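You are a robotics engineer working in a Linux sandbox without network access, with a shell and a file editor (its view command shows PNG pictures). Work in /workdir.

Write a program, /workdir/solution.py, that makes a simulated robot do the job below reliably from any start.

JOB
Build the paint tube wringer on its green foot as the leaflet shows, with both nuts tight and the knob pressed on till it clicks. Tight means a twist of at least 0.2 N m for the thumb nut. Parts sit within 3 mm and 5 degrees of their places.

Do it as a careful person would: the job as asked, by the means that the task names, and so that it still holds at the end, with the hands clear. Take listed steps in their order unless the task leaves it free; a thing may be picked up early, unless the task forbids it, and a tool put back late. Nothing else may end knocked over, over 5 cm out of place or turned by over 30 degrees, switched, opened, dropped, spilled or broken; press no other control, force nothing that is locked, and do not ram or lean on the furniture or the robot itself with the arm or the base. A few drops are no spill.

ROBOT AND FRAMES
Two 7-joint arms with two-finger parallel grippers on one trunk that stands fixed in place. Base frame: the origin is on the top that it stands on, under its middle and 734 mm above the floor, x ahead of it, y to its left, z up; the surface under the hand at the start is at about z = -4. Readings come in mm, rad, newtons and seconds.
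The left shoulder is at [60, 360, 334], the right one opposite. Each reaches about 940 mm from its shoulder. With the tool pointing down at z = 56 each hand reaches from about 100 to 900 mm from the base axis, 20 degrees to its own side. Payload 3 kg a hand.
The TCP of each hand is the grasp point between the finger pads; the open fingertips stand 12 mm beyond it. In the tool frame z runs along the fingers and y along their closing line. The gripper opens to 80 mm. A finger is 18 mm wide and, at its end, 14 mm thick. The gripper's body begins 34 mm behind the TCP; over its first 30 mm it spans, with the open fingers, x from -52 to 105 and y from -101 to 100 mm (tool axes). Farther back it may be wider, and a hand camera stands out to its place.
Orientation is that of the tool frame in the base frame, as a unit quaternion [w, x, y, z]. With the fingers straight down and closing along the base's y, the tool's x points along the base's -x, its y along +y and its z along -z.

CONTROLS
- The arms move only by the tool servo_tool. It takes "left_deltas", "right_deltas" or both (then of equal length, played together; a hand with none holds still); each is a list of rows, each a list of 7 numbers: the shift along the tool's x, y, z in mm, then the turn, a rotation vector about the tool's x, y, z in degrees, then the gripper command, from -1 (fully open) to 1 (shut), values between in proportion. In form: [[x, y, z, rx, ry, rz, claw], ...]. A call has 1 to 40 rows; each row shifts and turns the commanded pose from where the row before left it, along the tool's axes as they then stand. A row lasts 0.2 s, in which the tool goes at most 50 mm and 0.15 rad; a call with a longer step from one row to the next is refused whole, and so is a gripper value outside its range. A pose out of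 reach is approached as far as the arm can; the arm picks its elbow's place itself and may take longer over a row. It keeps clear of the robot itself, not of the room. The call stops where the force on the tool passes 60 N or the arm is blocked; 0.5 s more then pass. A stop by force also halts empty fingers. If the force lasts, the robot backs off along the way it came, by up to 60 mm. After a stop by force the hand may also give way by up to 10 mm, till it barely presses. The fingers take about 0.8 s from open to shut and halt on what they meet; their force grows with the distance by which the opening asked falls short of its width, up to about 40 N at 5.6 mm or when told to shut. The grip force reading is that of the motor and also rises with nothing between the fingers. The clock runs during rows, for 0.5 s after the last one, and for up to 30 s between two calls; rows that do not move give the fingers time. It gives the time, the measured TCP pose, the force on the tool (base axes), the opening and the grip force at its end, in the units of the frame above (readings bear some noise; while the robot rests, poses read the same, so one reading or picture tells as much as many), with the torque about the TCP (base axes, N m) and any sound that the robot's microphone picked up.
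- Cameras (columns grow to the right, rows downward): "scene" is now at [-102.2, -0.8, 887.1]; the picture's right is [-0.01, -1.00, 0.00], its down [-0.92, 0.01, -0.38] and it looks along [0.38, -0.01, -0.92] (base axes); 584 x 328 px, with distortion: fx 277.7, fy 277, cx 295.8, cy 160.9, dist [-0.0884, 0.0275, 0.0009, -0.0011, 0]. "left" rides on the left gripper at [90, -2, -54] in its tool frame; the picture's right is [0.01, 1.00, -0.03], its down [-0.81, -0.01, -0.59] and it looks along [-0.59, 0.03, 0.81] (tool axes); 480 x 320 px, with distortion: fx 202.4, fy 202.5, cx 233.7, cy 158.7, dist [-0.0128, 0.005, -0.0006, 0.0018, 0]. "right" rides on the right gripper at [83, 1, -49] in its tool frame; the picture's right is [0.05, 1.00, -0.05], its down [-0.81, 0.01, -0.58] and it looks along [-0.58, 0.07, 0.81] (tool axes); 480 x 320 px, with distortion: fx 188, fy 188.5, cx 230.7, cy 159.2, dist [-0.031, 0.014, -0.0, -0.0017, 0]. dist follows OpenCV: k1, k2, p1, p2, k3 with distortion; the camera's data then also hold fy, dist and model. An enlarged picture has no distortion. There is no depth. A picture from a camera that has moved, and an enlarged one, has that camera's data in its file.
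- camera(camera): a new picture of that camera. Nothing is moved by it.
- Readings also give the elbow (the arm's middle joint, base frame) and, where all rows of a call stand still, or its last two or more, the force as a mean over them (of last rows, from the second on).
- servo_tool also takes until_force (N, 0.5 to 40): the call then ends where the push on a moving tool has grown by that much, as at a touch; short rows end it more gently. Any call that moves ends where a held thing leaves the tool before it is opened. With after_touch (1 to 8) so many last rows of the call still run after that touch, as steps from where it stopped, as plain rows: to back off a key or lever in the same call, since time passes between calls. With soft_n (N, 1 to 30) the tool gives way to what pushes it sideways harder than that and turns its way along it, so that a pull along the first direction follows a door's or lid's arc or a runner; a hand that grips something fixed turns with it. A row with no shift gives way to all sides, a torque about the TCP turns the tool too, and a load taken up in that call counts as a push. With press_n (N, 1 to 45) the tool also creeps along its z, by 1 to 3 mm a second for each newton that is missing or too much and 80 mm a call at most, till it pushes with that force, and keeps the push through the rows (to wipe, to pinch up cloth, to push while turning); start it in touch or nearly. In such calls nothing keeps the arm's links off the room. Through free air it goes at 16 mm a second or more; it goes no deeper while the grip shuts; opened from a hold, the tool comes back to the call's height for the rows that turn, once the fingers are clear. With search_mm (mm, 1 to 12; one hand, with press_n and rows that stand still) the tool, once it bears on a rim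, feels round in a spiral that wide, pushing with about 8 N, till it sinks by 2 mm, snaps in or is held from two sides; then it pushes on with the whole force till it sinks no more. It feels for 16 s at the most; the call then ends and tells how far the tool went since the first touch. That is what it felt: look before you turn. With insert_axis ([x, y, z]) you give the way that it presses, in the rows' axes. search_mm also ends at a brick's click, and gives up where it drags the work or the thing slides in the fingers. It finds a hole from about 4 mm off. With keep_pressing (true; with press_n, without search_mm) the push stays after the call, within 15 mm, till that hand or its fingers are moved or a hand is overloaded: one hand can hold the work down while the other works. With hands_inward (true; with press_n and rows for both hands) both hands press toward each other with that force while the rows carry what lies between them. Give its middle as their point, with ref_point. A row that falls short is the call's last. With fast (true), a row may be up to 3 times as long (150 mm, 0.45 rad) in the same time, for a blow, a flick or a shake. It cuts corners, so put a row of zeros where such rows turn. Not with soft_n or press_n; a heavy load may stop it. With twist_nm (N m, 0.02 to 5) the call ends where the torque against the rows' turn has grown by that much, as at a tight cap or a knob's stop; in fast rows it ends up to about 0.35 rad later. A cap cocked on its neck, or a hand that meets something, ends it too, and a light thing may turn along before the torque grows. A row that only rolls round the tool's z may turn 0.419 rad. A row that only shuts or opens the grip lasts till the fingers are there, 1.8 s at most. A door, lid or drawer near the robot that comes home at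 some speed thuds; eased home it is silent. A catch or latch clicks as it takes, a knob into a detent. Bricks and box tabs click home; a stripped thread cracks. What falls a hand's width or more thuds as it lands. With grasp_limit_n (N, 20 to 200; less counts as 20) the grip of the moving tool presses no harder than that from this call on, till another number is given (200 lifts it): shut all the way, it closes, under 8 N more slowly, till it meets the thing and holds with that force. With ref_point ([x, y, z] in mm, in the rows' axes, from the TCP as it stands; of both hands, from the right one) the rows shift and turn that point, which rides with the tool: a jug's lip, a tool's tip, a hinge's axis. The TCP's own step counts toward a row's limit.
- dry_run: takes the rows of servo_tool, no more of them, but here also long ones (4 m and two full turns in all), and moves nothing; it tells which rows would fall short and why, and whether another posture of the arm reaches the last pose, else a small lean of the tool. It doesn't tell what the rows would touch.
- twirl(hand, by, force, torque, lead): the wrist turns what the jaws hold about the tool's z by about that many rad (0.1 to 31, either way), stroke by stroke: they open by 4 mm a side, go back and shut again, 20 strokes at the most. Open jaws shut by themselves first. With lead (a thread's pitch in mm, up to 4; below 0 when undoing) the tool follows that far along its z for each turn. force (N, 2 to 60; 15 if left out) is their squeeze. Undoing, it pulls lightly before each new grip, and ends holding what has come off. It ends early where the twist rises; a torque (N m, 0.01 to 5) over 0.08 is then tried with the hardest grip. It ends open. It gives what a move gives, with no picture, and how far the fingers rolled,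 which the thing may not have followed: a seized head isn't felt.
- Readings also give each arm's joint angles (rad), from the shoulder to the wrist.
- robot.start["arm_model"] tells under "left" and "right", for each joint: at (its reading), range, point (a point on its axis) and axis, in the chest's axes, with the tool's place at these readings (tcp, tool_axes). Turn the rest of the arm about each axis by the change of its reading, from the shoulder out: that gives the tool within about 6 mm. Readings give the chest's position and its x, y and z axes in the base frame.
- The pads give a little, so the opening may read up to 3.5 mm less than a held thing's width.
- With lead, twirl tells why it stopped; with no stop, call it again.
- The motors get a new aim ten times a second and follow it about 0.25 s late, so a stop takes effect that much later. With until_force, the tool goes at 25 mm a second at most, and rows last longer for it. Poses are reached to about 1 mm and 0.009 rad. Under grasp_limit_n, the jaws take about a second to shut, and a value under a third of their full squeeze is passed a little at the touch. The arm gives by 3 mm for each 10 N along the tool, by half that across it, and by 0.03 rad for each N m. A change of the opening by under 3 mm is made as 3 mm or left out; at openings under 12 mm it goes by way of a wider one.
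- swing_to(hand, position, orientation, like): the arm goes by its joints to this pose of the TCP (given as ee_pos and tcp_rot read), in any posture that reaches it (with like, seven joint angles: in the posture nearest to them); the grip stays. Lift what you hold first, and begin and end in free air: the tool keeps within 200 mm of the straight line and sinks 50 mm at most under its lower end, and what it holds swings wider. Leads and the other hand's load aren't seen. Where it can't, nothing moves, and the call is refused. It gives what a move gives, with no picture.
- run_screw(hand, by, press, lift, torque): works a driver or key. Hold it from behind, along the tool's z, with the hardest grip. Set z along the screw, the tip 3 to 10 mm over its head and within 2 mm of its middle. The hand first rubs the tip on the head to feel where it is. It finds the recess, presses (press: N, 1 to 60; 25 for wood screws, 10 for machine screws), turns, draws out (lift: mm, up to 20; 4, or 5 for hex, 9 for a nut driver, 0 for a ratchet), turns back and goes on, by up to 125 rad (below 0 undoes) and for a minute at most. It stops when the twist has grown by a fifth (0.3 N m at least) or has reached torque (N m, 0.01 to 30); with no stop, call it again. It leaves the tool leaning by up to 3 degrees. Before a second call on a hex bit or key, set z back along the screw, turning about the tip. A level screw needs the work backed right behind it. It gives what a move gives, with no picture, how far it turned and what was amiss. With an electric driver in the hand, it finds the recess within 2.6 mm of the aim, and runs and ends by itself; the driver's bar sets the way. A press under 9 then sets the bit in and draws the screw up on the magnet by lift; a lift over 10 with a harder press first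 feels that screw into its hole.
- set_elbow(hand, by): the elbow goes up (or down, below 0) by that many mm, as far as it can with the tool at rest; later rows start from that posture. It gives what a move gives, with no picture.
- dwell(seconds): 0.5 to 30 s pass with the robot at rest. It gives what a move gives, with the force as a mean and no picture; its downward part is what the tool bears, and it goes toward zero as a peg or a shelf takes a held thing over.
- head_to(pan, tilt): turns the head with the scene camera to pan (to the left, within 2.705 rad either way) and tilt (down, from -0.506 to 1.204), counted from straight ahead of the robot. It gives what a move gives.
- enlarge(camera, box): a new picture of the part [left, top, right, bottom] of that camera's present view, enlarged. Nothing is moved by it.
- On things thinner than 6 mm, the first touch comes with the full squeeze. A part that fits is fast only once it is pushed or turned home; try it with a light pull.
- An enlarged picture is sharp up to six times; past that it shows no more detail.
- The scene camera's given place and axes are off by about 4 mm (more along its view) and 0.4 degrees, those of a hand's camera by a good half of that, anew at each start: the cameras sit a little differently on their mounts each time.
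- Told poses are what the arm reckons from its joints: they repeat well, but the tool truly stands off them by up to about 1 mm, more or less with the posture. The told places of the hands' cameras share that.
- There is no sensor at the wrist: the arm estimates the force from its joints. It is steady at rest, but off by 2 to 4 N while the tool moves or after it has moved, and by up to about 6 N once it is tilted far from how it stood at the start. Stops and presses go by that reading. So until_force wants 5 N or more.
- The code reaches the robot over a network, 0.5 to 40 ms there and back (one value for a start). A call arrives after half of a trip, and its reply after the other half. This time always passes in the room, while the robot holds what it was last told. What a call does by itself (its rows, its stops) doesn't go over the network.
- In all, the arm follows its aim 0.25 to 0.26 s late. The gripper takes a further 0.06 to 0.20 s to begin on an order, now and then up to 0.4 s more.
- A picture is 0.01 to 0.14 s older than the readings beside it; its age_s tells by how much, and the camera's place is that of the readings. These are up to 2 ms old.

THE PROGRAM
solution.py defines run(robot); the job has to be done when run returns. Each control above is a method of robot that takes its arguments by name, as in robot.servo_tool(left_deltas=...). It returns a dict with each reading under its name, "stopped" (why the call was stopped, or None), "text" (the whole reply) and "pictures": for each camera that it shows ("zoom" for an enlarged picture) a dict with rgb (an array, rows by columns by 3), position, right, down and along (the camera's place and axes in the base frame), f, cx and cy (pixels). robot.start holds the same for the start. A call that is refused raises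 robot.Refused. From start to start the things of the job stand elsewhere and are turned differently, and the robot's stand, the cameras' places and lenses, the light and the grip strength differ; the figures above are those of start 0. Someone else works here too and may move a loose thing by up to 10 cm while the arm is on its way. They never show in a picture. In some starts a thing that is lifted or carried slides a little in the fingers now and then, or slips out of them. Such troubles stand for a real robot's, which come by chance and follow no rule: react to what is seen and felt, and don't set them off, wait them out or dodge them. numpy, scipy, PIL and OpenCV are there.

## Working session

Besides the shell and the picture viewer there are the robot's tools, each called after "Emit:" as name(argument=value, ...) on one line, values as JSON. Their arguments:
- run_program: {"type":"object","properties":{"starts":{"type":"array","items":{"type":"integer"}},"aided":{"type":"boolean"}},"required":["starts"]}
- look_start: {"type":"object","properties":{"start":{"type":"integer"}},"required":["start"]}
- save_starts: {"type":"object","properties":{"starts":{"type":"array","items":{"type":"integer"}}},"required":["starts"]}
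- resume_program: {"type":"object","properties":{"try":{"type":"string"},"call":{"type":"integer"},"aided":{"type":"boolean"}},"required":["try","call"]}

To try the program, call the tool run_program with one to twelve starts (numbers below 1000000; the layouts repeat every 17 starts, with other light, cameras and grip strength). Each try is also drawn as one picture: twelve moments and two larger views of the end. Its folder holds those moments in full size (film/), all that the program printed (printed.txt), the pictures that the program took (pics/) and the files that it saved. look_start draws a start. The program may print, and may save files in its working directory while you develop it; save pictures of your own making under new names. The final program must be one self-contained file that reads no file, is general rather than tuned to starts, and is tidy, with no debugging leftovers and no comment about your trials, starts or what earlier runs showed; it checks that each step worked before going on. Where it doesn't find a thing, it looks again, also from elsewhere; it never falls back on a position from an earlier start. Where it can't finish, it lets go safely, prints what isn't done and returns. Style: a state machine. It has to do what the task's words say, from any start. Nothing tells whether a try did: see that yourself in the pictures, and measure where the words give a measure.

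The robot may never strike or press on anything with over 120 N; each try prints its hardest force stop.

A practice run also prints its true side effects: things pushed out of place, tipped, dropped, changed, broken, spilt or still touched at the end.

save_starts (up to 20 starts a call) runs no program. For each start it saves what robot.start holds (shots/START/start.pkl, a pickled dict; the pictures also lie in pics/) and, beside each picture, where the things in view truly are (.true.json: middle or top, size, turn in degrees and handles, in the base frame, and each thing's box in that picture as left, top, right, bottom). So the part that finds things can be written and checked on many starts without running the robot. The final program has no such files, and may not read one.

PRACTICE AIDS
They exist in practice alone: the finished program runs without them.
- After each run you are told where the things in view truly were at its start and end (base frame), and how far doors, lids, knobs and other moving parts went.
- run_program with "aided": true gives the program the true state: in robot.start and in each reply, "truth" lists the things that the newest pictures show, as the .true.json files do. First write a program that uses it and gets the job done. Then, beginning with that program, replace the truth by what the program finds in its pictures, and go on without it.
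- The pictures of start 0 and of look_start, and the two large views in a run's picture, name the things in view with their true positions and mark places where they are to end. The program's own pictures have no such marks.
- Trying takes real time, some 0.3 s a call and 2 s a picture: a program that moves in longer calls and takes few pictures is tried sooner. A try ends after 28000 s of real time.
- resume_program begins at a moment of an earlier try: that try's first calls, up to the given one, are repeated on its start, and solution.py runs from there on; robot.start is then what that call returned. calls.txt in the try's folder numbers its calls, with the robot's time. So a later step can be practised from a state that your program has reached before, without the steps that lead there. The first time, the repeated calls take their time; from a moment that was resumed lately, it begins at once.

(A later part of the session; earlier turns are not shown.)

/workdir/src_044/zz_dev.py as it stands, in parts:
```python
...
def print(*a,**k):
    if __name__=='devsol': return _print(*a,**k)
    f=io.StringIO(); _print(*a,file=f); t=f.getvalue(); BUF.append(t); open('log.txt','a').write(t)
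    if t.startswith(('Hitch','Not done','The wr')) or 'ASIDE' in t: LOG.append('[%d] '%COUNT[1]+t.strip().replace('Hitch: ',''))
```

```bash
cd /workdir; cat src/g_room.py; sed -n 130,392p src/i_plan.py
```

```text
# ---------------------------------------------------------------------------------------- the scene

class Thing:
    """The foot or a part, as last seen."""

    def __init__(self, kind, pose, scale, seat=None):
        self.kind, self.pose, self.scale, self.seat = kind, pose, scale, seat
        self.shape, self.half = kind.shape.scaled(scale), scale * np.array(kind.half)
        self.radius = np.linalg.norm(self.shape.edges[:, :3], axis=1).max()
        self.support = 0.0          # how well the pictures bear it out
        self.way = None             # if it is stuck on the posts or the shaft, the way that it comes off
        self.failed_grasps = []     # hand and pose
        self.may_wait = False       # it is known that it can still be picked when its turn comes

    @property
    def place(self):
        return self.pose[:3, 3]

    def solids(self):
        return self.shape.at(self.pose)

    def corners(self):
        return np.vstack([solid.corners() for solid in self.solids()])

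    def skin(self, pose, spacing):
        return np.vstack([solid.skin(spacing) for solid in self.shape.at(pose)])

    def core(self, pose):
        return 0.7 * self.skin(pose, 5) + 0.3 * pose[:3, 3]

    def bottom(self, pose):
        return self.skin(pose, 5)[:, 2].min()

    def turned_like(self, pose, like):
        """Of the poses that are as good as this one, the one that is turned most like the other."""
        return max((pose @ symmetry for symmetry in self.kind.symmetries),
                   key=lambda twin: np.sum(twin[:3, :3] * like[:3, :3]))

    def is_near(self, pose, mm, degrees):
        """Whether it lies that near the pose; a round thing may be turned about its axis at will."""
        twin = self.turned_like(self.pose, pose)
        if self.kind.is_round:
            return distance(twin, pose) < mm and twin[:3, 2] @ pose[:3, 2] > math.cos(degrees * DEG)
        return distance(twin, pose) < mm and angle_between(twin, pose) < degrees * DEG


class Room:
    """All that is known to stand about the robot. Clutter is what is seen but not recognised, such as the boards."""

    def __init__(self, hands):
        self.hands, self.table, self.scale = hands, -4.0, 1.0
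        self.foot, self.things, self.backdrop, self.clutter = None, [], [], []
        self.decoys = []            # what the head took for a part, but a hand did not
        self.stand = [rod(0, 0, 58, -20, 62, 20), box((-130, -33, 60), (82, 33, 118), 20),
                      Solid(shift(-50, 0, 340) @ turn(-12.3 * DEG * Y), (22, 22, 240), True, 15),
                      box((-200, -110, 560), (-20, 110, 1000))]
        for x, y, z in (hand.arm.shoulder for hand in hands):
            self.stand += [box((x - 160, y - 97, -20), (x + 97, y + 97, 1))]
            self.stand += [rod(x, y, radius, 0, top, 27) for radius, top in ((73, 30), (67, 85), (61, z))]
            self.stand += [box((x - 155, y - side, 0), (x + 18, y + side, top), 27)
                           for side, top in ((95, 20), (87, 55), (80, 95))]

    def solids(self, *without):
        """Everything on the table but these things."""
        things = [thing for thing in [self.foot, *self.things] if thing and thing not in without]
        return self.stand + self.backdrop + [solid for thing in things for solid in thing.solids()]

    def tall(self):
        return self.stand + self.backdrop + self.foot.solids()

    def blockers(self, eye, *without):
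        """What may hide something from a camera at the eye."""
        arms = [solid for hand in self.hands if np.linalg.norm(hand.camera.told[:3, 3] - eye) > 50
                for solid in hand.solids(hand.posture)]
        return [solid for solid in self.solids(*without) + arms if solid.gap(eye) + solid.berth > 0]

    def grid(self, radius, step):
        """Points on the table, in front of the robot and within that radius of the foot."""
        ticks = np.arange(-radius, radius + 1, step)
        points = np.array([(x, y, 0) for x in ticks for y in ticks if math.hypot(x, y) <= radius])
        points = points + (*self.foot.place[:2], self.table)
        return points[(points[:, 0] > -40) & (points[:, 0] < self.foot.place[0] + 380)]

    def levels(self, kind, view, place):
        """The heights on which such a part may rest where the view shows the place, the likeliest first."""
        decks = [thing.solids()[0] for thing in [*self.things, self.foot] if thing.kind in {PLATE, FOOT} - {kind}]
        tops = [deck.corners()[:, 2].max() for deck in decks]
        return ([top for deck, top in zip(decks, tops) if deck.gap(view.on_level(view.project(place), top + 5)) < 6]
                + [self.table + level for level in kind.levels])

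    def other(self, hand):
        return self.hands[hand is self.hands[0]]

    def loose(self, kind=None):
        return [thing for thing in self.things if not thing.seat and kind in (None, thing.kind)]

    def strays(self):
        """The loose things that lie on the foot or hang on what is built, the highest first."""
        column = Solid(self.foot.pose, (*self.foot.half[:2], 2 * STUD_TOP))
        things = [thing for thing in self.loose() if gaps(thing.core(thing.pose), [column]) < 0]
        return sorted(things, key=lambda thing: -thing.place[2])

    def is_on_post(self, thing):
        return gaps(thing.skin(thing.pose, 3), self.foot.solids()[1:]) < -1.5

    def next_things(self):
        """The things of which one is to be taken next."""
        return self.strays()[:1] or self.loose(self.open_seats()[0].kind)

    def goal(self, seat):
        return self.foot.pose @ nudged(seat.pose, (self.scale - 1) * seat.pose[:3, 3])

    def way(self, seat):
        return self.foot.pose[:3, :3] @ seat.way

    def open_seats(self):
        taken = [thing.seat for thing in self.things]
        return [seat for seat in SEATS if seat not in taken]

    def needs(self, kind):
        return sum(seat.kind is kind for seat in self.open_seats())

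    def missing(self):
        """The kinds of which too few are known."""
        return [seat.kind for seat in self.open_seats() if len(self.loose(seat.kind)) < self.needs(seat.kind)]

    def with_moved(self, thing, pose):
        """The room as it would be with the thing at that pose, and the thing there."""
        room, moved = copy.copy(self), Thing(thing.kind, pose, thing.scale)
        room.things = [moved if other is thing else other for other in self.things]
        return room, moved

    def at_turn_of(self, thing):
        """The room as it will be at the thing's last seat, and that seat."""
        seats = self.open_seats()
        last = max(k for k, seat in enumerate(seats) if seat.kind is thing.kind)
        used = [seat.kind for seat in seats[:last]]
        later = copy.copy(self)
        later.things = [other for other in self.things if other is thing or other.seat or other.kind not in used]
        later.things += [Thing(seat.kind, self.goal(seat), self.scale, seat) for seat in seats[:last]]
        return later, seats[last]
        posture, cost = self.posture(pose) if gap >= self.least_gap else (None, math.inf)
        if posture is None:
            return None
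        length = next((least + more for more in range(0, 121, 15)
                       if self.tool_gap([nudged(pose, (least + more) * way)], opening) > 20 - more / 8), None)
        if length is None:
            return None
        gap = min(gap, self.tool_gap([nudged(pose, step * way) for step in np.arange(8, length, 10)], opening))
        start = nudged(pose, length * way)
        first, _ = self.posture(start, posture, 3.0)
        if gap < self.least_gap or first is None or np.abs(first - posture).max() > 0.9:
            return None
        return Reach(pose, start, first, cost + max(0, 10 - gap) ** 2 / 20)

    def picking(self, grasp):
        """How to come to that grasp and lift the thing, or None."""
        thing = self.thing
        pose = thing.pose @ inverse(grasp.before)
        lift, length = (Z, 65) if thing.way is None else (thing.way, STUD_TOP + HOVER)
        for way in (-pose[:3, 2], lift) if lean_of(pose) > 8 * DEG and thing.way is None else (lift,):
            reach = self.reach(pose, way, length, grasp.opening)
            if not reach:
                continue
            steps = np.vstack([0 * lift, np.linspace(5 * lift, reach.way_out, 14)])
            lifted = gaps(thing.skin(thing.pose, 5) + steps[:, None], self.solids)
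            if lifted.min() > min(lifted[0] - 0.7, self.least_gap):
                beside = [solid for solid in self.room.clutter if solid.gap(thing.place * (1, 1, 0)) > 0]
                gap = gaps(apply(pose, np.vstack(self.hand.skin(round(grasp.opening), 6))), beside, far=6)
                reach.cost += (6 - gap) ** 2 / 14
                return reach
        return None

    def holding(self):
        """The best way to put the open jaws round the thing where it lies, or None."""
        found = []
        for grasp in grasps(self.thing, self.room.table):
            reach = self.reach(self.thing.pose @ inverse(grasp.before), Z, 65, grasp.opening)
            if reach:
                reach.cost += grasp.cost
                found.append(reach)
        return min(found, key=lambda reach: reach.cost, default=None)

    def mounting(self, grip, width, seat):
        """The best way to bring the thing, held with that grip, to the seat, or None.

        No finger may end up behind the thing, and the gripper's body has to stay higher than the boards.
        """
        way, scale, best = self.room.way(seat), self.room.scale, None
        poses = [self.room.goal(seat) @ symmetry @ inverse(grip) for symmetry in seat.kind.symmetries]
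        for pose in sorted((pose for pose in poses if abs(pose[:3, 1] @ way) < 0.4), key=lean_of):
            if lean_of(pose) > 100 * DEG or (best and best.cost < 2.5 * lean_of(pose)):
                break
            height = apply(pose, self.hand.skin(0, 6)[1])[:, 2].min() - self.room.table
            for short in np.arange(max(20 - height, 0), seat.may_slide * scale + 1, 3):
                end = nudged(pose, short * way)
                if short + 3 > seat.may_slide * scale or self.tool_gap([end], width + JAW_PLAY) > 3:
                    reach = self.reach(end, way, seat.travel * scale + HOVER - short, width + JAW_PLAY)
                    if reach:
                        reach.cost += 2.5 * lean_of(pose) + short / 40
                        best = reach if not best or reach.cost < best.cost else best
                        break
        return best

    def twirling(self, seat):
        """The best way to stand upright over a nut with room to roll to and fro, or None."""
        place = self.room.goal(seat)[:3, 3] + TWIRL_HEIGHT * Z
        poses = [shift(*place) @ turn(yaw * DEG * Z) @ turn(math.pi * X) for yaw in range(0, 360, 20)]
        found = [reach for reach in (self.reach(pose, Z, 40, NUT_OPENING) for pose in poses) if reach]
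        for reach in found:
            rolled = [reach.pose @ turn(angle * DEG * Z) for angle in (-50, -25, 25, 50)]
            reach.cost += max(0.0, 15 - self.tool_gap(rolled, NUT_OPENING)) / 2
        return min(found, key=lambda reach: reach.cost, default=None)

    def setting_down(self, grip, width, spots):
        """The best way to put the thing on one of the spots, as near to its usual side up as can be, or None.

        If it has to lie on its side, its top is to face the open, for the next grasp comes from there.
        """
        thing = self.thing
        for rank, up in enumerate(thing.kind.ups):
            rising = min(((grip @ symmetry)[:3, :3] @ up for symmetry in thing.kind.symmetries), key=lambda v: v[2])
            lean, hinge = math.acos(np.clip(-rising[2], -1, 1)), unit(np.cross(Z, rising))
            lies_flat = thing.half @ np.abs(up) == thing.half.min()
            for tilt in np.array([0, 14, 35][:2 + lies_flat]) * DEG:
                leaning = turn(math.pi * X) @ turn(max(lean - tilt, 0) * hinge)
                leaning = nudged(leaning, (self.room.table - thing.bottom(leaning @ grip)) * Z)
                poses = [nudged(leaning, (x, y, 0), yaw * DEG * Z)
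                         for x, y in spots for yaw in range(0, 360, 45) if lean - tilt < 60 * DEG]
                found = [reach for reach in (self.reach(pose, Z, 65, width + JAW_PLAY) for pose in poses) if reach]
                for reach in found if rank else []:
                    beyond_top = apply(reach.pose @ grip, 130 * thing.kind.ups[0]) + 10 * Z
                    reach.cost += 4 - gaps(beyond_top, self.room.tall(), far=120) / 30
                if found:
                    least = min(reach.cost for reach in found)
                    best = next(reach for reach in found if reach.cost < least + 1)
                    best.cost += 25 * rank + 3 * tilt
                    return best
        return None

    def slide_out(self):
        """The step by which the thing can be slid farthest into the open, or None."""
        room, thing = self.room, self.thing
        skin = thing.skin(thing.pose, 5)
        solids = self.solids + [solid for solid in room.clutter if gaps(skin, [solid]) > 0]
        steps = [length * np.array([math.cos(a), math.sin(a), 0])
                 for length in (30, 60, 100) for a in np.arange(24) * 15 * DEG]
        steps.sort(key=lambda step: 0.1 * np.linalg.norm(step) - gaps(thing.place + step, room.tall(), far=120))
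        least = min(gaps(skin, solids) - 1, 1)
        return next((step for step in steps
                     if gaps(skin + np.linspace(0 * step, step, 12)[:, None], solids).min() > least), None)

    def dragging(self, step):
        """The best way to put the shut fingers on the thing so that they can slide it by that step, or None."""
        thing, found = self.thing, []
        skin, fingers = thing.skin(thing.pose, 3), self.hand.skin(0, 6)[0]
        lengthwise = thing.pose[:3, thing.half.argmax()] * (thing.half.max() - 10)
        for along, lean, yaw in itertools.product((0, -0.7, 0.7), (0, 25, -25, -37, 45, 57), range(0, 360, 30)):
            spot = thing.place + along * lengthwise
            spot[2] = skin[np.linalg.norm((skin - spot)[:, :2], axis=1) < 10, 2].max()
            turned = turn(yaw * DEG * Z) @ turn(math.pi * X) @ turn(lean * DEG * Y)
            tips = apply(turned, fingers)
            pose = nudged(turned, spot - tips[tips[:, 2] < tips[:, 2].min() + 0.1].mean(0))
            reach, *later = (self.reach(nudged(pose, share * step), -pose[:3, 2], 50, 0) for share in (0, 0.5, 1))
            if reach and all(other and np.abs(other.posture - reach.posture).max() < 1 for other in later):
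                reach.cost += 2.5 * abs(lean) * DEG + 3 * abs(along)
                found.append(reach)
        return min(found, key=lambda reach: reach.cost, default=None)

    def lookouts(self, target, away, slants=(36, 20)):
        """Reaches that point the camera at the target from at least that far, that many degrees off the vertical."""
        found, fixed = [], self.room.stand + self.room.backdrop
        margin = 0.6 * max(gaps(target, fixed, far=33), 0)
        for slant, yaw in itertools.product(slants, range(0, 360, 30)):
            line = shift(*target) @ turn(yaw * DEG * Z) @ turn((slant - 180) * DEG * X)
            for back in range(away, FARTHEST_LOOK + 1, 50):
                camera = line @ shift(z=-back)
                pose = camera @ inverse(self.hand.mount)
                posture, cost = self.posture(pose, pull=0.1)
                if (posture is not None and in_sight(camera[:3, 3], target[None], fixed, margin)[0]
                        and min(self.tool_gap([pose], width) for width in (self.hand.width, WIDE_OPEN)) > 20):
                    found.append(Reach(pose, pose, posture, cost + slants.index(slant) + (back - away) / 30))
                    break
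        return sorted(found, key=lambda reach: reach.cost)

    def route(self, goal, grip=None):
        """Postures to swing through to reach the goal posture, or None. `grip` is the held thing's pose.

        Each kind of gap has to be ample, but near an end at which it is not.
        """
        others = [solid for solid in self.solids if solid not in self.room.stand]
        skin = np.vstack([*self.hand.skin(round(self.hand.width), 14),
                          *([] if grip is None else [self.thing.skin(grip, 8)])])

        def clearances(postures):
            tools = self.arm.tool(postures)
            points = np.einsum("nij,kj->nki", tools[:, :3, :3], skin) + tools[:, None, :3, 3]
            return np.column_stack([gaps(points, self.room.stand), gaps(points, others),
                                    points[..., 2].min(1) - self.room.table - 30,
                                    self.arm_gaps(postures) + 10]), tools[:, :3, 3]

        ends = np.array([self.hand.posture, goal])
        end_gaps, end_places = clearances(ends)
        least = end_gaps - np.clip(end_gaps - 10, 2, 6)

        def is_free(a, b):
            postures = np.linspace(a, b, 3 + math.ceil(np.abs(b - a) @ JOINT_LEVERS / 25))
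            for some in (postures[2::5], postures):
                found, places = clearances(some)
                gone = np.linalg.norm(places[:, None] - end_places, axis=2, keepdims=True)
                if (found < (least + 0.08 * gone).min(1, initial=AMPLE)).any():
                    return False
            return True

        nodes, checked = list(ends), {}
        for batch in self.waypoints(ends):
            nodes += itertools.islice((node for node in batch if is_free(node, node)), 16)
            while True:
                lengths = np.linalg.norm(np.array(nodes)[:, None] - nodes, axis=2) + 0.3
                for pair in (pair for pair, free in checked.items() if not free):
                    lengths[pair] = lengths[pair[::-1]] = 0
                total, before = dijkstra(lengths, indices=1, return_predecessors=True)
                if np.isinf(total[0]):
                    break
                path = [0]
                while path[-1] != 1:
                    path.append(before[path[-1]])
                for pair in zip(path, path[1:]):
                    if pair not in checked:
                        checked[pair] = is_free(nodes[pair[0]], nodes[pair[1]])
                    if not checked[pair]:
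                        break
                else:
                    return [stop for a, b in zip(path, path[1:]) for stop in self.stages(nodes[a], nodes[b])]
        return None

    def waypoints(self, ends):
        """Batches of postures ever higher over the way between two postures, then beside its ends, then anywhere."""
        def moved(postures, steps):
            found = [self.posture(nudged(pose, step), like, 1.0)[0]
                     for like, pose, step in zip(postures, self.arm.tool(postures), steps)]
            return [posture for posture in found if posture is not None]

        yield []
        between = np.linspace(*ends, 5)
        heights = self.arm.tool(between)[:, 2, 3] - self.room.table
        for height in (110, 180, 260, 360, 480):
            yield moved(between, np.outer(height - heights, Z))
        for far in (50, 120):
            steps = [far * np.array([math.cos(a), math.sin(a), 0.5]) for a in np.arange(8) * 45 * DEG]
            yield [posture for step in steps for posture in moved(ends, [step, step])]
        yield [np.array([swivel, *PARKED[1:]]) for swivel in (-0.7, 0.0, 0.7)]
        chance, (low, high) = np.random.default_rng(len(self.hand.barred)), self.arm.limits.T
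        for spread in (0.2, 0.3, 0.4, 0.6, 0.8):
            mixed = ends[0] + chance.choice([0, 0.5, 1], (300, 1)) * (ends[1] - ends[0])
            yield np.clip(chance.normal(mixed, spread), low + 0.1, high - 0.1)

    def stages(self, a, b):
        """Splits a swing so that the tool goes nearly straight in each stage."""
        first, middle, last = self.arm.tool(np.linspace(a, b, 3))[:, :3, 3]
        bulge = middle - (first + last) / 2
        if np.linalg.norm(bulge) < 80 and bulge[2] > -30 and np.abs(b - a).max() < 2.5:
            return [b]
        return self.stages(a, (a + b) / 2) + self.stages((a + b) / 2, b)


def free_spots(room, thing, eye):
    """Places near the foot where the table is seen to be bare, the best for the thing first."""
    grid = room.grid(330, 30)
    grid = grid[in_sight(eye, grid, room.blockers(eye), 10)]
    tall = gaps(grid[:, None] + 10 * Z, room.tall(), far=110)
    any_gap = gaps(grid[:, None] + 10 * Z, room.solids() + room.clutter, far=thing.radius + 45) - thing.radius
    costs = np.linalg.norm(grid - thing.place, axis=1) / 12 - tall - 2 * any_gap
    spots = []
    for k in np.argsort(costs):
        if any_gap[k] > 15 and all(np.linalg.norm(grid[k, :2] - spot) > 100 for spot in spots):
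            spots.append(grid[k, :2])
    return spots


def best_plan(room, things, onward, least_gap, enough=0.0):
    """The best way to pick one of the things so that `onward(planner, grip, width)` finds a way on, or None."""
    options = []
    for thing, hand in itertools.product(things, room.hands):
        planner = Planner(room, hand, thing, least_gap)
        for grasp in grasps(thing, room.table):
            pose = thing.pose @ inverse(grasp.before)
            failures = sum(1 + 4 * (angle_between(pose, failed) < 25 * DEG)
                           for by, failed in thing.failed_grasps if by is hand)
            options.append((grasp.cost + hand.burden + failures, grasp, planner))
    best, ways_on = None, {}
    for cost, grasp, planner in sorted(options, key=lambda option: option[0]):
        if best and best.cost < max(enough, cost + min(8, *(way.cost for way in ways_on.values() if way)) + 0.5):
            break
        turned = grasp.after[:3, 2] if planner.thing.kind.is_round else grasp.after[:3, :3].ravel()
        key = (planner.hand, *np.round(10 * turned), *grasp.after[:3, 3].round())
        reach = planner.picking(grasp) if ways_on.get(key, True) else None
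        if reach and key not in ways_on:
            ways_on[key] = onward(planner, grasp.after, grasp.width)
        if reach and ways_on[key]:
            total = cost + reach.cost + ways_on[key].cost
            if not best or total < best.cost:
                best = Plan(planner.hand, planner.thing, grasp, reach, ways_on[key], total)
    return best
```

```bash
cd /workdir; cat > solution.py <<'EOF'
def run(robot):
    print(robot.start["text"][:1500])
EOF
```

```text
(no output)
```

Emit:
resume_program(try="047_start218", call=383)

```text
start 218: the program ran to its end; ended at 658 s after 0 calls; force stops 1, the hardest at 91 N; side effects: none; picture: runs/054_start218/film.png
truly, at the start (base frame, mm): brass saddle middle [129.0, 167.0, 9.0], turned -120.0 degrees; brass saddle middle [216.0, 4.0, 9.0], turned -92.0 degrees; spacer block middle [198.0, 429.0, 9.0], turned 141.0 degrees; spacer block middle [280.0, -263.0, 9.0], turned -132.0 degrees; top block middle [383.0, 220.0, 4.0], turned 37.0 degrees; top block middle [270.0, 45.0, 4.0], turned -87.0 degrees; drive roller middle [328.0, -106.0, 15.0], turned 166.0 degrees; top roller middle [387.0, -107.0, 15.0], turned -14.0 degrees; bridge plate middle [330.0, 468.0, 16.0], turned 78.0 degrees; thumb nut middle [125.0, -152.0, 1.0], turned 44.0 degrees; thumb nut middle [132.0, -90.0, 1.0], turned 157.0 degrees; winding knob middle [306.0, 366.0, 23.0], turned -178.0 degrees; leaflet middle [525.0, 208.0, 126.0], turned -90.0 degrees; roller board middle [359.0, -100.0, -1.0], turned -104.0 degrees
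truly, at the end (base frame, mm): brass saddle middle [129.0, 167.0, 9.0], turned -120.0 degrees; brass saddle middle [216.0, 4.0, 9.0], turned -92.0 degrees; spacer block middle [198.0, 429.0, 9.0], turned 141.0 degrees; spacer block middle [280.0, -263.0, 9.0], turned -132.0 degrees; top block middle [383.0, 220.0, 4.0], turned 37.0 degrees; top block middle [270.0, 45.0, 4.0], turned -87.0 degrees; drive roller middle [328.0, -106.0, 15.0], turned 166.0 degrees; top roller middle [387.0, -107.0, 15.0], turned -14.0 degrees; bridge plate middle [330.0, 468.0, 16.0], turned 78.0 degrees; thumb nut middle [125.0, -152.0, 1.0], turned 44.0 degrees; thumb nut middle [132.0, -90.0, 1.0], turned 157.0 degrees; winding knob middle [306.0, 366.0, 23.0], turned -178.0 degrees
time_s: 657.6
left_ee_pos: [-381.1, 46.9, 903.3]
left_tcp_rot: [0.433, 0.415, 0.113, 0.792]
left_wrist_force: [0.2, -0.2, 1.4]
left_moment: [0.0, 0.24, 0.0]
left_width: 80.0
left_gripper_force: 0.0
left_joint angles: [0.099, -1.154, 1.08, 0.84, -0.827, 1.491, -1.576]
left_elbow: [-219.0, 315.0, 497.1]
right_ee_pos: [297.0, -559.6, 438.8]
right_tcp_rot: [0.0, 0.1, 0.995, 0.001]
right_wrist_force: [-0.3, 2.3, 1.1]
right_moment: [-0.11, -0.05, 0.18]
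right_width: 80.0
right_gripper_force: 0.0
right_joint angles: [-0.672, -0.801, -0.021, 2.499, -0.014, 1.443, -0.485]
right_elbow: [-73.9, -256.1, 613.1]
chest position: [-0.1, 0.1, 334.2]
chest axes: [[1.0, -0.0001, 0.0], [0.0001, 1.0, 0.0], [0.0, 0.0, 1.0]]
head pan, tilt: [-0.002, 1.0]
stops so far: 1, the hardest at 91 N
```

Emit:
resume_program(try="047_start218", call=382)

```text
start 218: the program ran to its end; ended at 656 s after 0 calls; force stops 1, the hardest at 91 N; side effects: none; picture: runs/055_start218/film.png
truly, at the start (base frame, mm): brass saddle middle [129.0, 167.0, 9.0], turned -120.0 degrees; brass saddle middle [216.0, 4.0, 9.0], turned -92.0 degrees; spacer block middle [198.0, 429.0, 9.0], turned 141.0 degrees; spacer block middle [280.0, -263.0, 9.0], turned -132.0 degrees; top block middle [383.0, 220.0, 4.0], turned 37.0 degrees; top block middle [270.0, 45.0, 4.0], turned -87.0 degrees; drive roller middle [328.0, -106.0, 15.0], turned 166.0 degrees; top roller middle [387.0, -107.0, 15.0], turned -14.0 degrees; bridge plate middle [330.0, 468.0, 16.0], turned 78.0 degrees; thumb nut middle [125.0, -152.0, 1.0], turned 44.0 degrees; thumb nut middle [132.0, -90.0, 1.0], turned 157.0 degrees; winding knob middle [306.0, 366.0, 23.0], turned -178.0 degrees; leaflet middle [525.0, 208.0, 126.0], turned -90.0 degrees; roller board middle [359.0, -100.0, -1.0], turned -104.0 degrees
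truly, at the end (base frame, mm): brass saddle middle [129.0, 167.0, 9.0], turned -120.0 degrees; brass saddle middle [216.0, 4.0, 9.0], turned -92.0 degrees; spacer block middle [198.0, 429.0, 9.0], turned 141.0 degrees; spacer block middle [280.0, -263.0, 9.0], turned -132.0 degrees; top block middle [383.0, 220.0, 4.0], turned 37.0 degrees; top block middle [270.0, 45.0, 4.0], turned -87.0 degrees; drive roller middle [328.0, -106.0, 15.0], turned 166.0 degrees; top roller middle [387.0, -107.0, 15.0], turned -14.0 degrees; bridge plate middle [330.0, 468.0, 16.0], turned 78.0 degrees; thumb nut middle [125.0, -152.0, 1.0], turned 44.0 degrees; thumb nut middle [132.0, -90.0, 1.0], turned 157.0 degrees; winding knob middle [306.0, 366.0, 23.0], turned -178.0 degrees
time_s: 656.0
left_ee_pos: [-411.0, -180.7, 586.5]
left_tcp_rot: [0.427, 0.639, -0.056, 0.638]
left_wrist_force: [1.5, -1.2, 0.6]
left_moment: [0.1, 0.05, 0.05]
left_width: 80.0
left_gripper_force: 0.0
left_joint angles: [-0.009, -1.262, 1.529, 0.937, -0.387, 1.454, -1.265]
left_elbow: [-239.0, 275.0, 433.1]
right_ee_pos: [297.2, -559.7, 438.8]
right_tcp_rot: [0.0, 0.099, 0.995, 0.0]
right_wrist_force: [0.0, 2.2, 1.2]
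right_moment: [-0.12, -0.07, 0.18]
right_width: 80.0
right_gripper_force: 0.0
right_joint angles: [-0.672, -0.799, -0.021, 2.499, -0.014, 1.442, -0.485]
right_elbow: [-72.9, -256.1, 613.1]
chest position: [-0.1, 0.1, 334.2]
chest axes: [[1.0, 0.0, 0.0], [0.0, 1.0, 0.0], [0.0, 0.0, 1.0]]
head pan, tilt: [-0.002, 1.0]
stops so far: 1, the hardest at 91 N
```

View /workdir/runs/054_start218/film.png

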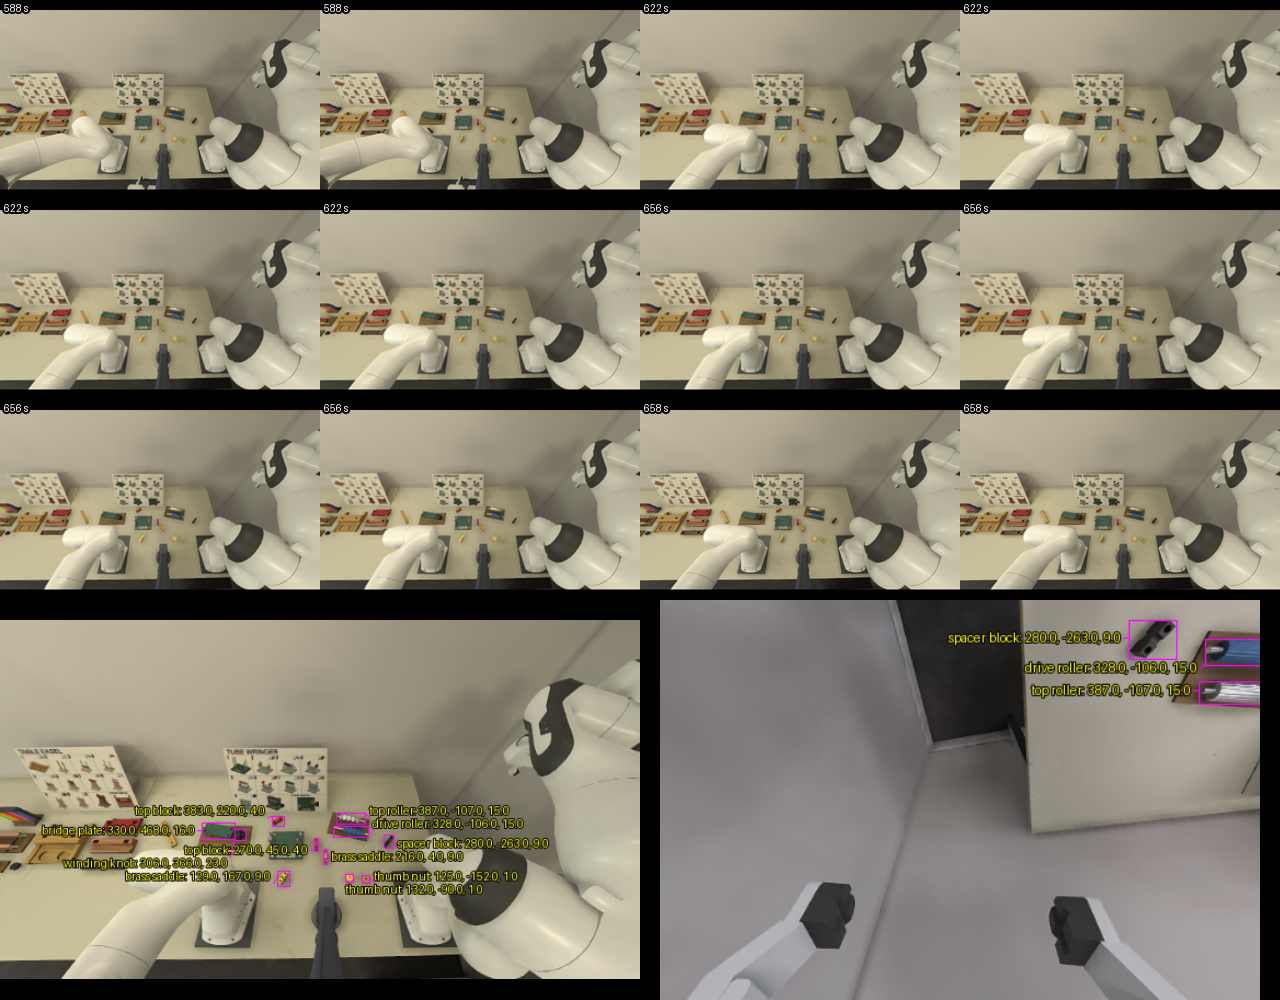

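Emit:
resume_program(try="047_start218", call=381)

```text
start 218: the program ran to its end; ended at 624 s after 0 calls; force stops 1, the hardest at 91 N; side effects: none; picture: runs/056_start218/film.png
truly, at the start (base frame, mm): brass saddle middle [129.0, 167.0, 9.0], turned -120.0 degrees; brass saddle middle [216.0, 4.0, 9.0], turned -92.0 degrees; spacer block middle [198.0, 429.0, 9.0], turned 141.0 degrees; spacer block middle [280.0, -263.0, 9.0], turned -132.0 degrees; top block middle [383.0, 220.0, 4.0], turned 37.0 degrees; top block middle [270.0, 45.0, 4.0], turned -87.0 degrees; drive roller middle [328.0, -106.0, 15.0], turned 166.0 degrees; top roller middle [387.0, -107.0, 15.0], turned -14.0 degrees; bridge plate middle [330.0, 468.0, 16.0], turned 78.0 degrees; thumb nut middle [125.0, -152.0, 1.0], turned 44.0 degrees; thumb nut middle [132.0, -90.0, 1.0], turned 157.0 degrees; winding knob middle [306.0, 366.0, 23.0], turned -178.0 degrees; leaflet middle [525.0, 208.0, 126.0], turned -90.0 degrees; roller board middle [359.0, -100.0, -1.0], turned -104.0 degrees
truly, at the end (base frame, mm): brass saddle middle [129.0, 167.0, 9.0], turned -120.0 degrees; brass saddle middle [216.0, 4.0, 9.0], turned -92.0 degrees; spacer block middle [198.0, 429.0, 9.0], turned 141.0 degrees; spacer block middle [280.0, -263.0, 9.0], turned -132.0 degrees; top block middle [383.0, 220.0, 4.0], turned 37.0 degrees; top block middle [270.0, 45.0, 4.0], turned -87.0 degrees; drive roller middle [328.0, -106.0, 15.0], turned 166.0 degrees; top roller middle [387.0, -107.0, 15.0], turned -14.0 degrees; bridge plate middle [330.0, 468.0, 16.0], turned 78.0 degrees; thumb nut middle [125.0, -152.0, 1.0], turned 44.0 degrees; thumb nut middle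 [132.0, -90.0, 1.0], turned 157.0 degrees; winding knob middle [306.0, 366.0, 23.0], turned -178.0 degrees
time_s: 623.9
left_ee_pos: [-382.5, -224.8, 199.3]
left_tcp_rot: [0.256, 0.85, -0.048, 0.458]
left_wrist_force: [-0.8, 1.0, 1.9]
left_moment: [0.15, 0.09, 0.02]
left_width: 80.0
left_gripper_force: 0.0
left_joint angles: [-0.108, -1.393, 1.929, 1.066, 0.106, 1.388, -0.963]
left_elbow: [-246.0, 249.0, 361.1]
right_ee_pos: [297.4, -559.7, 438.9]
right_tcp_rot: [0.0, 0.099, 0.995, 0.0]
right_wrist_force: [-0.4, 1.9, 1.3]
right_moment: [-0.14, -0.07, 0.15]
right_width: 80.0
right_gripper_force: 0.0
right_joint angles: [-0.672, -0.799, -0.021, 2.499, -0.014, 1.442, -0.485]
right_elbow: [-72.9, -256.1, 613.1]
chest position: [-0.1, 0.1, 334.2]
chest axes: [[1.0, 0.0001, 0.0], [-0.0001, 1.0, 0.0], [0.0, 0.0, 1.0]]
head pan, tilt: [-0.002, 1.0]
stops so far: 1, the hardest at 91 N
stopped (left hand): the force on the tool passed its limit at 91 N (the readings are from after the stop); the commanded pose is now the measured one
```

```bash
cd /workdir; sed -n 1,130p src/i_plan.py; cat src/f_robot.py
```

```text
# ---------------------------------------------------------------------------------------- planning

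JAW_PLAY = 10.0     # by this the open jaws are wider than the part
PAD_MIDDLE = 2.85   # beyond the TCP
HOVER = 22.0        # a part is lined up this far from the posts or the shaft
TWIRL_HEIGHT = 11.0  # of the TCP over a seated nut's middle: the pads reach the nut all the way down its thread
NUT_OPENING = 38.0
FARTHEST_LOOK = 320  # of a hand's camera
AMPLE = 24.0        # the gap that a swinging arm keeps
LEANS = np.array([0, -15, 15, -21, -26, -31, 30, 38, 44, 49, 54]) * DEG
GRAZING_LEAN = -18 * DEG    # past this, the hand's camera hardly sees the top of what it holds
GRIPPER_BALLS = np.vstack([balls((0, -75, -68), (0, 75, -68), 42, 4), [(92, 0, -65, 30)]])
JOINT_LEVERS = np.array([450, 450, 300, 400, 200, 220, 100])


@dataclass
class Reach:
    """A way to a pose of the tool: by the joints to `start`, in `posture`, and straight on from there."""
    pose: np.ndarray
    start: np.ndarray
    posture: np.ndarray
    cost: float

    @property
    def way_out(self):
        return self.start[:3, 3] - self.pose[:3, 3]


@dataclass
class Grasp:
    """A way to take a thing: its pose in the tool frame before and after the jaws shut, and their openings."""
    before: np.ndarray
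    after: np.ndarray
    opening: float
    width: float
    cost: float


@dataclass
class Plan:
    """How a hand comes to a thing, takes it and brings it on."""
    hand: Hand
    thing: Thing
    grasp: Grasp
    reach: Reach
    onward: Reach
    cost: float


def lean_of(tool):
    return math.acos(np.clip(-tool[2, 2], -1, 1))


def grasps(thing, table):
    """The ways to take the thing as it lies. A thin, free one may be taken askew, for the jaws turn it straight."""
    kind, axes, half = thing.kind, thing.pose[:3, :3].T, thing.half
    upright = 2 if kind.is_round else int(np.abs(axes[:, 2]).argmax())
    up = axes[upright] * np.sign(axes[upright, 2])
    if not kind.is_round:
        closings = [(float(half[k] < 20), axes[k], half[k]) for k in range(3) if k != upright and half[k] < 33]
    elif up[2] > 0.7:
        closings = [(0.0, math.cos(a) * axes[0] + math.sin(a) * axes[1], half[0]) for a in np.arange(6) * 30 * DEG]
    else:
        level = unit(np.cross(axes[2], Z))
        upright, up = 0, np.cross(level, axes[2])
        closings = [(4 * abs(a), math.cos(a) * level + math.sin(a) * up, half[0]) for a in (0, -15 * DEG, 15 * DEG)]
    middle = apply(thing.pose, (0, 0, kind.grip_z * thing.scale))
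    top = half[upright] - (middle - thing.place) @ up
    room_below = thing.bottom(thing.pose) - table
    floor = top - 2 * half[upright] + 1.8 - (kind.overhang if room_below > 14 else min(room_below, 0))
    for (cost, closing, across), sign, lean in itertools.product(closings, (1, -1), LEANS):
        ahead = unit(np.cross(up, sign * closing))
        tip = 8.8 * (math.cos(lean) + 0.8 * abs(math.sin(lean))) + (across + 19) * abs(closing @ up)
        square = frame(np.transpose([ahead, sign * closing, np.cross(ahead, sign * closing)]),
                       middle + up * max(0.0, top - kind.grip_depth * thing.scale, floor + tip))
        leeway = min(0.45 * (half @ np.abs(axes @ ahead) if not kind.is_round else half[2 - upright]), 9)
        lean_cost = 2.5 * abs(lean) + 1.5 * (lean < GRAZING_LEAN)
        skews = np.array([0, 20, -20, 40, -40]) * DEG if across < 8 and thing.way is None else [0]
        for aside, skew in itertools.product((0, leeway, -leeway), skews):
            before, after = (inverse(square @ shift(x=aside) @ turn(angle * Z) @ turn(lean * Y) @ shift(z=-PAD_MIDDLE))
                             @ thing.pose for angle in (skew, 0))
            yield Grasp(before, after, (2 * across + 18 * abs(math.sin(skew)) + JAW_PLAY) / math.cos(skew), 2 * across,
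                        cost + lean_cost + 3 * abs(aside) / half.max() + 6 * abs(skew))


class Planner:
    """Finds postures and paths for one hand and the thing that it deals with, while the other hand is parked."""

    def __init__(self, room, hand, thing=None, least_gap=0.3):
        self.room, self.hand, self.arm, self.thing, self.least_gap = room, hand, hand.arm, thing, least_gap
        self.solids = room.solids(thing) + room.other(hand).solids(room.other(hand).parked, 26)

    def tool_gap(self, poses, opening):
        """The gripper's least gap at these poses. Its fingers may come close to the table, its body may not."""
        fingers, body = self.hand.skin(round(opening), 6)
        points = np.array([apply(pose, np.vstack([fingers, body])) for pose in poses])
        heights = points[..., 2] - self.room.table
        over_table = -1.0 if heights.min() < -1 else 0.4 * heights[:, len(fingers):].min()
        return over_table if over_table < 0 else min(over_table, gaps(points, self.solids, far=25).min())

    def arm_gaps(self, postures):
        """For each posture, the arm's gaps to the scene, the table, itself and the postures that it would not take."""
        links = self.arm.balls(postures)
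        outer, inner = links[:, 7:], links[:, :10]
        body = np.concatenate([links[:, 15:], moved_balls(self.arm.tool(postures), GRIPPER_BALLS)], 1)
        apart = np.linalg.norm(body[:, :, None, :3] - inner[:, None, :, :3], axis=3)
        unlike = np.abs(postures[:, None] - np.reshape(self.hand.barred, (-1, 7))).max(2).min(1, initial=1)
        return np.column_stack([gaps(outer[..., :3], self.solids, outer[..., 3]),
                                (outer[..., 2] - outer[..., 3]).min(1) - self.room.table - 10,
                                (apart - body[:, :, None, 3] - inner[:, None, :, 3]).min((1, 2)), 200 * unlike - 40])

    def posture(self, pose, like=None, pull=0.02):
        """The best free posture for the pose and its cost, or None and infinity."""
        postures = self.arm.postures(pose)
        if not len(postures):
            return None, math.inf
        like = self.hand.posture if like is None else like
        across = max(0.0, -self.hand.side * pose[1, 3] / 250)
        costs = self.arm.strain(postures) + pull * ((postures - like) ** 2).sum(1) + across ** 2
        best = np.argsort(costs)[:24]
        room = self.arm_gaps(postures[best]).min(1)
        costs = np.where(room > 8, costs[best] + (40 - room) / 20, math.inf)
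        return (postures[best[costs.argmin()]], costs.min()) if costs.min() < math.inf else (None, math.inf)

    def reach(self, pose, way, least, opening):
        """How to come to the pose straight from at least that far along `way`, or None."""
        gap = self.tool_gap([pose], opening)
        posture, cost = self.posture(pose) if gap >= self.least_gap else (None, math.inf)

# ---------------------------------------------------------------------------------------- the robot

WIDE_OPEN = 80.0
LIGHT_GRIP, FULL_GRIP = 20, 200     # limits of the squeeze, N
THREAD_PITCH, NUT_TORQUE, LEAST_TORQUE = 1.0, 0.35, 0.25    # mm, N m, N m
PARKED = np.array([-0.7, -0.8, 0, 2.5, 0, 1.44, -0.5])


def told_pose(picture):
    return frame(np.transpose([picture["right"], picture["down"], picture["along"]]), picture["position"])


class Camera:
    """Takes enlarged pictures. `error` leads from the camera's told pose to its true one."""

    def __init__(self, robot, name, picture):
        self.robot, self.name = robot, name
        self.told, self.error = told_pose(picture), np.eye(4)
        self.size = np.array(np.shape(picture["rgb"])[1::-1], float)
        self.lens = np.array([[picture["f"], 0, picture["cx"]],
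                              [0, picture.get("fy", picture["f"]), picture["cy"]], [0, 0, 1]], float)
        self.distortion = np.array(picture.get("dist", np.zeros(5)), float)

    def pixels(self, points):
        local = apply(inverse(self.told @ self.error), points)
        local[:, 2] = np.maximum(local[:, 2], 0.4 * np.hypot(local[:, 0], local[:, 1]) + 1)
        return cv2.projectPoints(local, np.zeros(3), np.zeros(3), self.lens, self.distortion)[0][:, 0]

    def covers(self, point):
        pixel = self.pixels([point])[0]
        return bool(((pixel > 8) & (pixel < self.size - 8)).all())

    def look(self, points=None, margin=0.0):
        """A view of the points with that margin round them, or of all that the camera sees."""
        middle, half = self.size / 2, self.size / 2
        if points is not None:
            around = np.reshape(points, (-1, 1, 3)) + margin * np.vstack([np.eye(3), -np.eye(3)]) @ self.told[:3, :3].T
            pixels = np.clip(self.pixels(around.reshape(-1, 3)), 0, self.size)
            half = half * max(1 / 6, *np.ptp(pixels, axis=0) / self.size)
            middle = np.clip((pixels.min(0) + pixels.max(0)) / 2, half, self.size - half)
        corners = np.clip([middle - half, middle + half], 0, self.size)
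        picture = self.robot.enlarge(camera=self.name, box=corners.ravel().tolist())["pictures"]["zoom"]
        return View(picture, self.told @ self.error @ inverse(self.told) @ told_pose(picture))


class Hand:
    """One arm with its gripper and camera, and its latest readings."""

    def __init__(self, robot, name):
        start = robot.start
        self.robot, self.name, self.side = robot, name, 1 if name == "left" else -1
        chest = frame(np.transpose(start["chest axes"]), start["chest position"])
        self.arm = Arm(start["arm_model"][name], chest, self.side)
        self.camera = Camera(robot, name, start["pictures"][name])
        self.mount = inverse(self.pose_in(start)) @ self.camera.told
        self.body = gripper_solids(self.mount)
        self.claw, self.parked = -1.0, PARKED
        self.handicap = 0.0     # the cost of working with this hand if its camera sees badly
        self.barred = []        # postures that the arm would not take
        self.clicked = False    # a click has been heard
        self.read(start)
        self.aim = self.pose

    def pose_in(self, reply):
        w, x, y, z = reply[f"{self.name}_tcp_rot"]
        return frame(Rotation.from_quat([x, y, z, w]).as_matrix(), reply[f"{self.name}_ee_pos"])

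    def read(self, reply):
        self.pose = self.pose_in(reply)
        self.posture = np.array(reply[f"{self.name}_joint angles"], float)
        self.force = np.array(reply[f"{self.name}_wrist_force"], float)
        self.width = float(reply[f"{self.name}_width"])
        self.camera.told = self.pose @ self.mount
        self.clicked |= bool(re.search(r"^heard.*(snap|click)", reply.get("text", ""), re.MULTILINE))
        return reply

    @property
    def burden(self):
        """The added cost of working with this hand."""
        return self.handicap + len(self.barred)

    def solids(self, posture, berth=0.0):
        tool = self.arm.tool(posture[None])[0]
        return ([Ball(*ball) for ball in self.arm.balls(posture[None])[0] + (0, 0, 0, berth)]
                + [solid.moved(tool) for solid in finger_solids(self.width) + self.body])

    @functools.lru_cache(maxsize=None)
    def skin(self, width, spacing):
        """Points on the fingers and points on the rest of the gripper, in the tool frame."""
        return (np.vstack([solid.skin(0.7 * spacing) for solid in finger_solids(width)]),
                np.vstack([solid.skin(spacing) for solid in self.body]))

    def servo(self, rows, **options):
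        rows = [[*map(float, row), self.claw] for row in rows]
        return self.read(self.robot.servo_tool(**{f"{self.name}_deltas": rows}, **options))

    def move(self, target, speed=100.0, **options):
        """Moves the tool straight to the target; tells whether it came there without a stop."""
        step = target[:3, 3] - self.aim[:3, 3]
        rotation = turn_between(self.aim, target) @ self.aim[:3, :3]
        count = math.ceil(5 * max(np.linalg.norm(step), 200 * np.linalg.norm(rotation)) / speed)
        count = min(max(count, 1), 40)
        reply = self.servo([[*step @ (self.aim @ turn(rotation * k / count))[:3, :3] / count,
                             *rotation / DEG / count] for k in range(count)], **options)
        arrived = not reply["stopped"] and distance(self.pose, target) < 5
        held_back = not reply["stopped"] and np.linalg.norm(self.force) > 14
        self.aim = target if arrived or held_back else self.pose
        return arrived

    def swing(self, posture, pose=None, halvings=3):
        """Goes by the joints to the posture, in shorter steps if need be; tells whether it came there."""
        pose = self.arm.tool(posture[None])[0] if pose is None else pose
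        x, y, z, w = Rotation.from_matrix(pose[:3, :3]).as_quat().tolist()
        try:
            reply = self.read(self.robot.swing_to(hand=self.name, position=pose[:3, 3].tolist(),
                                                  orientation=[w, x, y, z], like=posture.tolist()))
        except self.robot.Refused:
            print('   from', self.posture, 'to', posture, pose[:3, 3].round())  # DEV
            return (halvings > 0 and self.swing((self.posture + posture) / 2, None, halvings - 1)
                    and self.swing(posture, pose, halvings - 1))
        arrived = not reply["stopped"] and distance(self.pose, pose) < 5
        self.aim = pose if arrived else self.pose
        return arrived

    def feel_in(self, direction, force, width=3):
        """Feels that widely for the hole with what the hand holds, and pushes that on with that force."""
        axis = (direction @ self.pose[:3, :3]).tolist()
        self.servo(np.zeros((2, 6)), press_n=force, search_mm=width, insert_axis=axis)
        self.aim = self.pose

    def twirl(self, angle, squeeze):
        """Screws the nut between the jaws on, or off; tells why that stopped, if it did."""
        reply = self.read(self.robot.twirl(hand=self.name, by=angle, lead=math.copysign(THREAD_PITCH, angle),
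                                           force=squeeze, torque=NUT_TORQUE))
        self.aim = self.pose
        print('   twirl', [l for l in reply['text'].split('\n') if 'roll' in l], self.width)  # DEV
        return reply["stopped"]

    def set_jaws(self, width, force=FULL_GRIP):
        self.claw = float(np.clip(1 - 2 * width / WIDE_OPEN, -1, 1))
        return self.servo(np.zeros((3, 6)), grasp_limit_n=force)

    def rest(self):
        return self.read(self.robot.dwell(seconds=0.5))

    def in_view(self):
        """The parts of the gripper that stand before its camera."""
        return [solid.moved(self.pose) for solid in finger_solids(self.width) + self.body[:1]]

    def look(self, points=None, margin=0.0):
        return self.camera.look(points, margin).behind(self.in_view())

    def calibrate(self):
        """Finds the camera's error from where it sees the open fingers; tells whether that worked."""
        pads = pads_shape(WIDE_OPEN)
        views = [self.camera.look(apply(self.pose, (0, side * (WIDE_OPEN / 2 + 5), 3)), 22) for side in (-1, 1)]
        along = self.camera.told[:3, 2]
        seeds = [nudged(self.pose, depth * along) for depth in np.linspace(-9, 9, 7)]
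        seeds = [seed for view in views for seed in slide(pads, seeds, view, 9, normal=along, count=7)]
        score, seen = best_fit(pads, seeds, views, doubts(3, 0.15), reach=2.0)
        print('   pads', round(score, 2), views[0].rgb.mean().round())  # DEV
        if score < 0.65:
            return False
        self.camera.error = inverse(self.mount) @ inverse(seen) @ self.camera.told @ self.camera.error
        self.body = gripper_solids(self.mount @ self.camera.error)
        self.skin.cache_clear()
        return True
```

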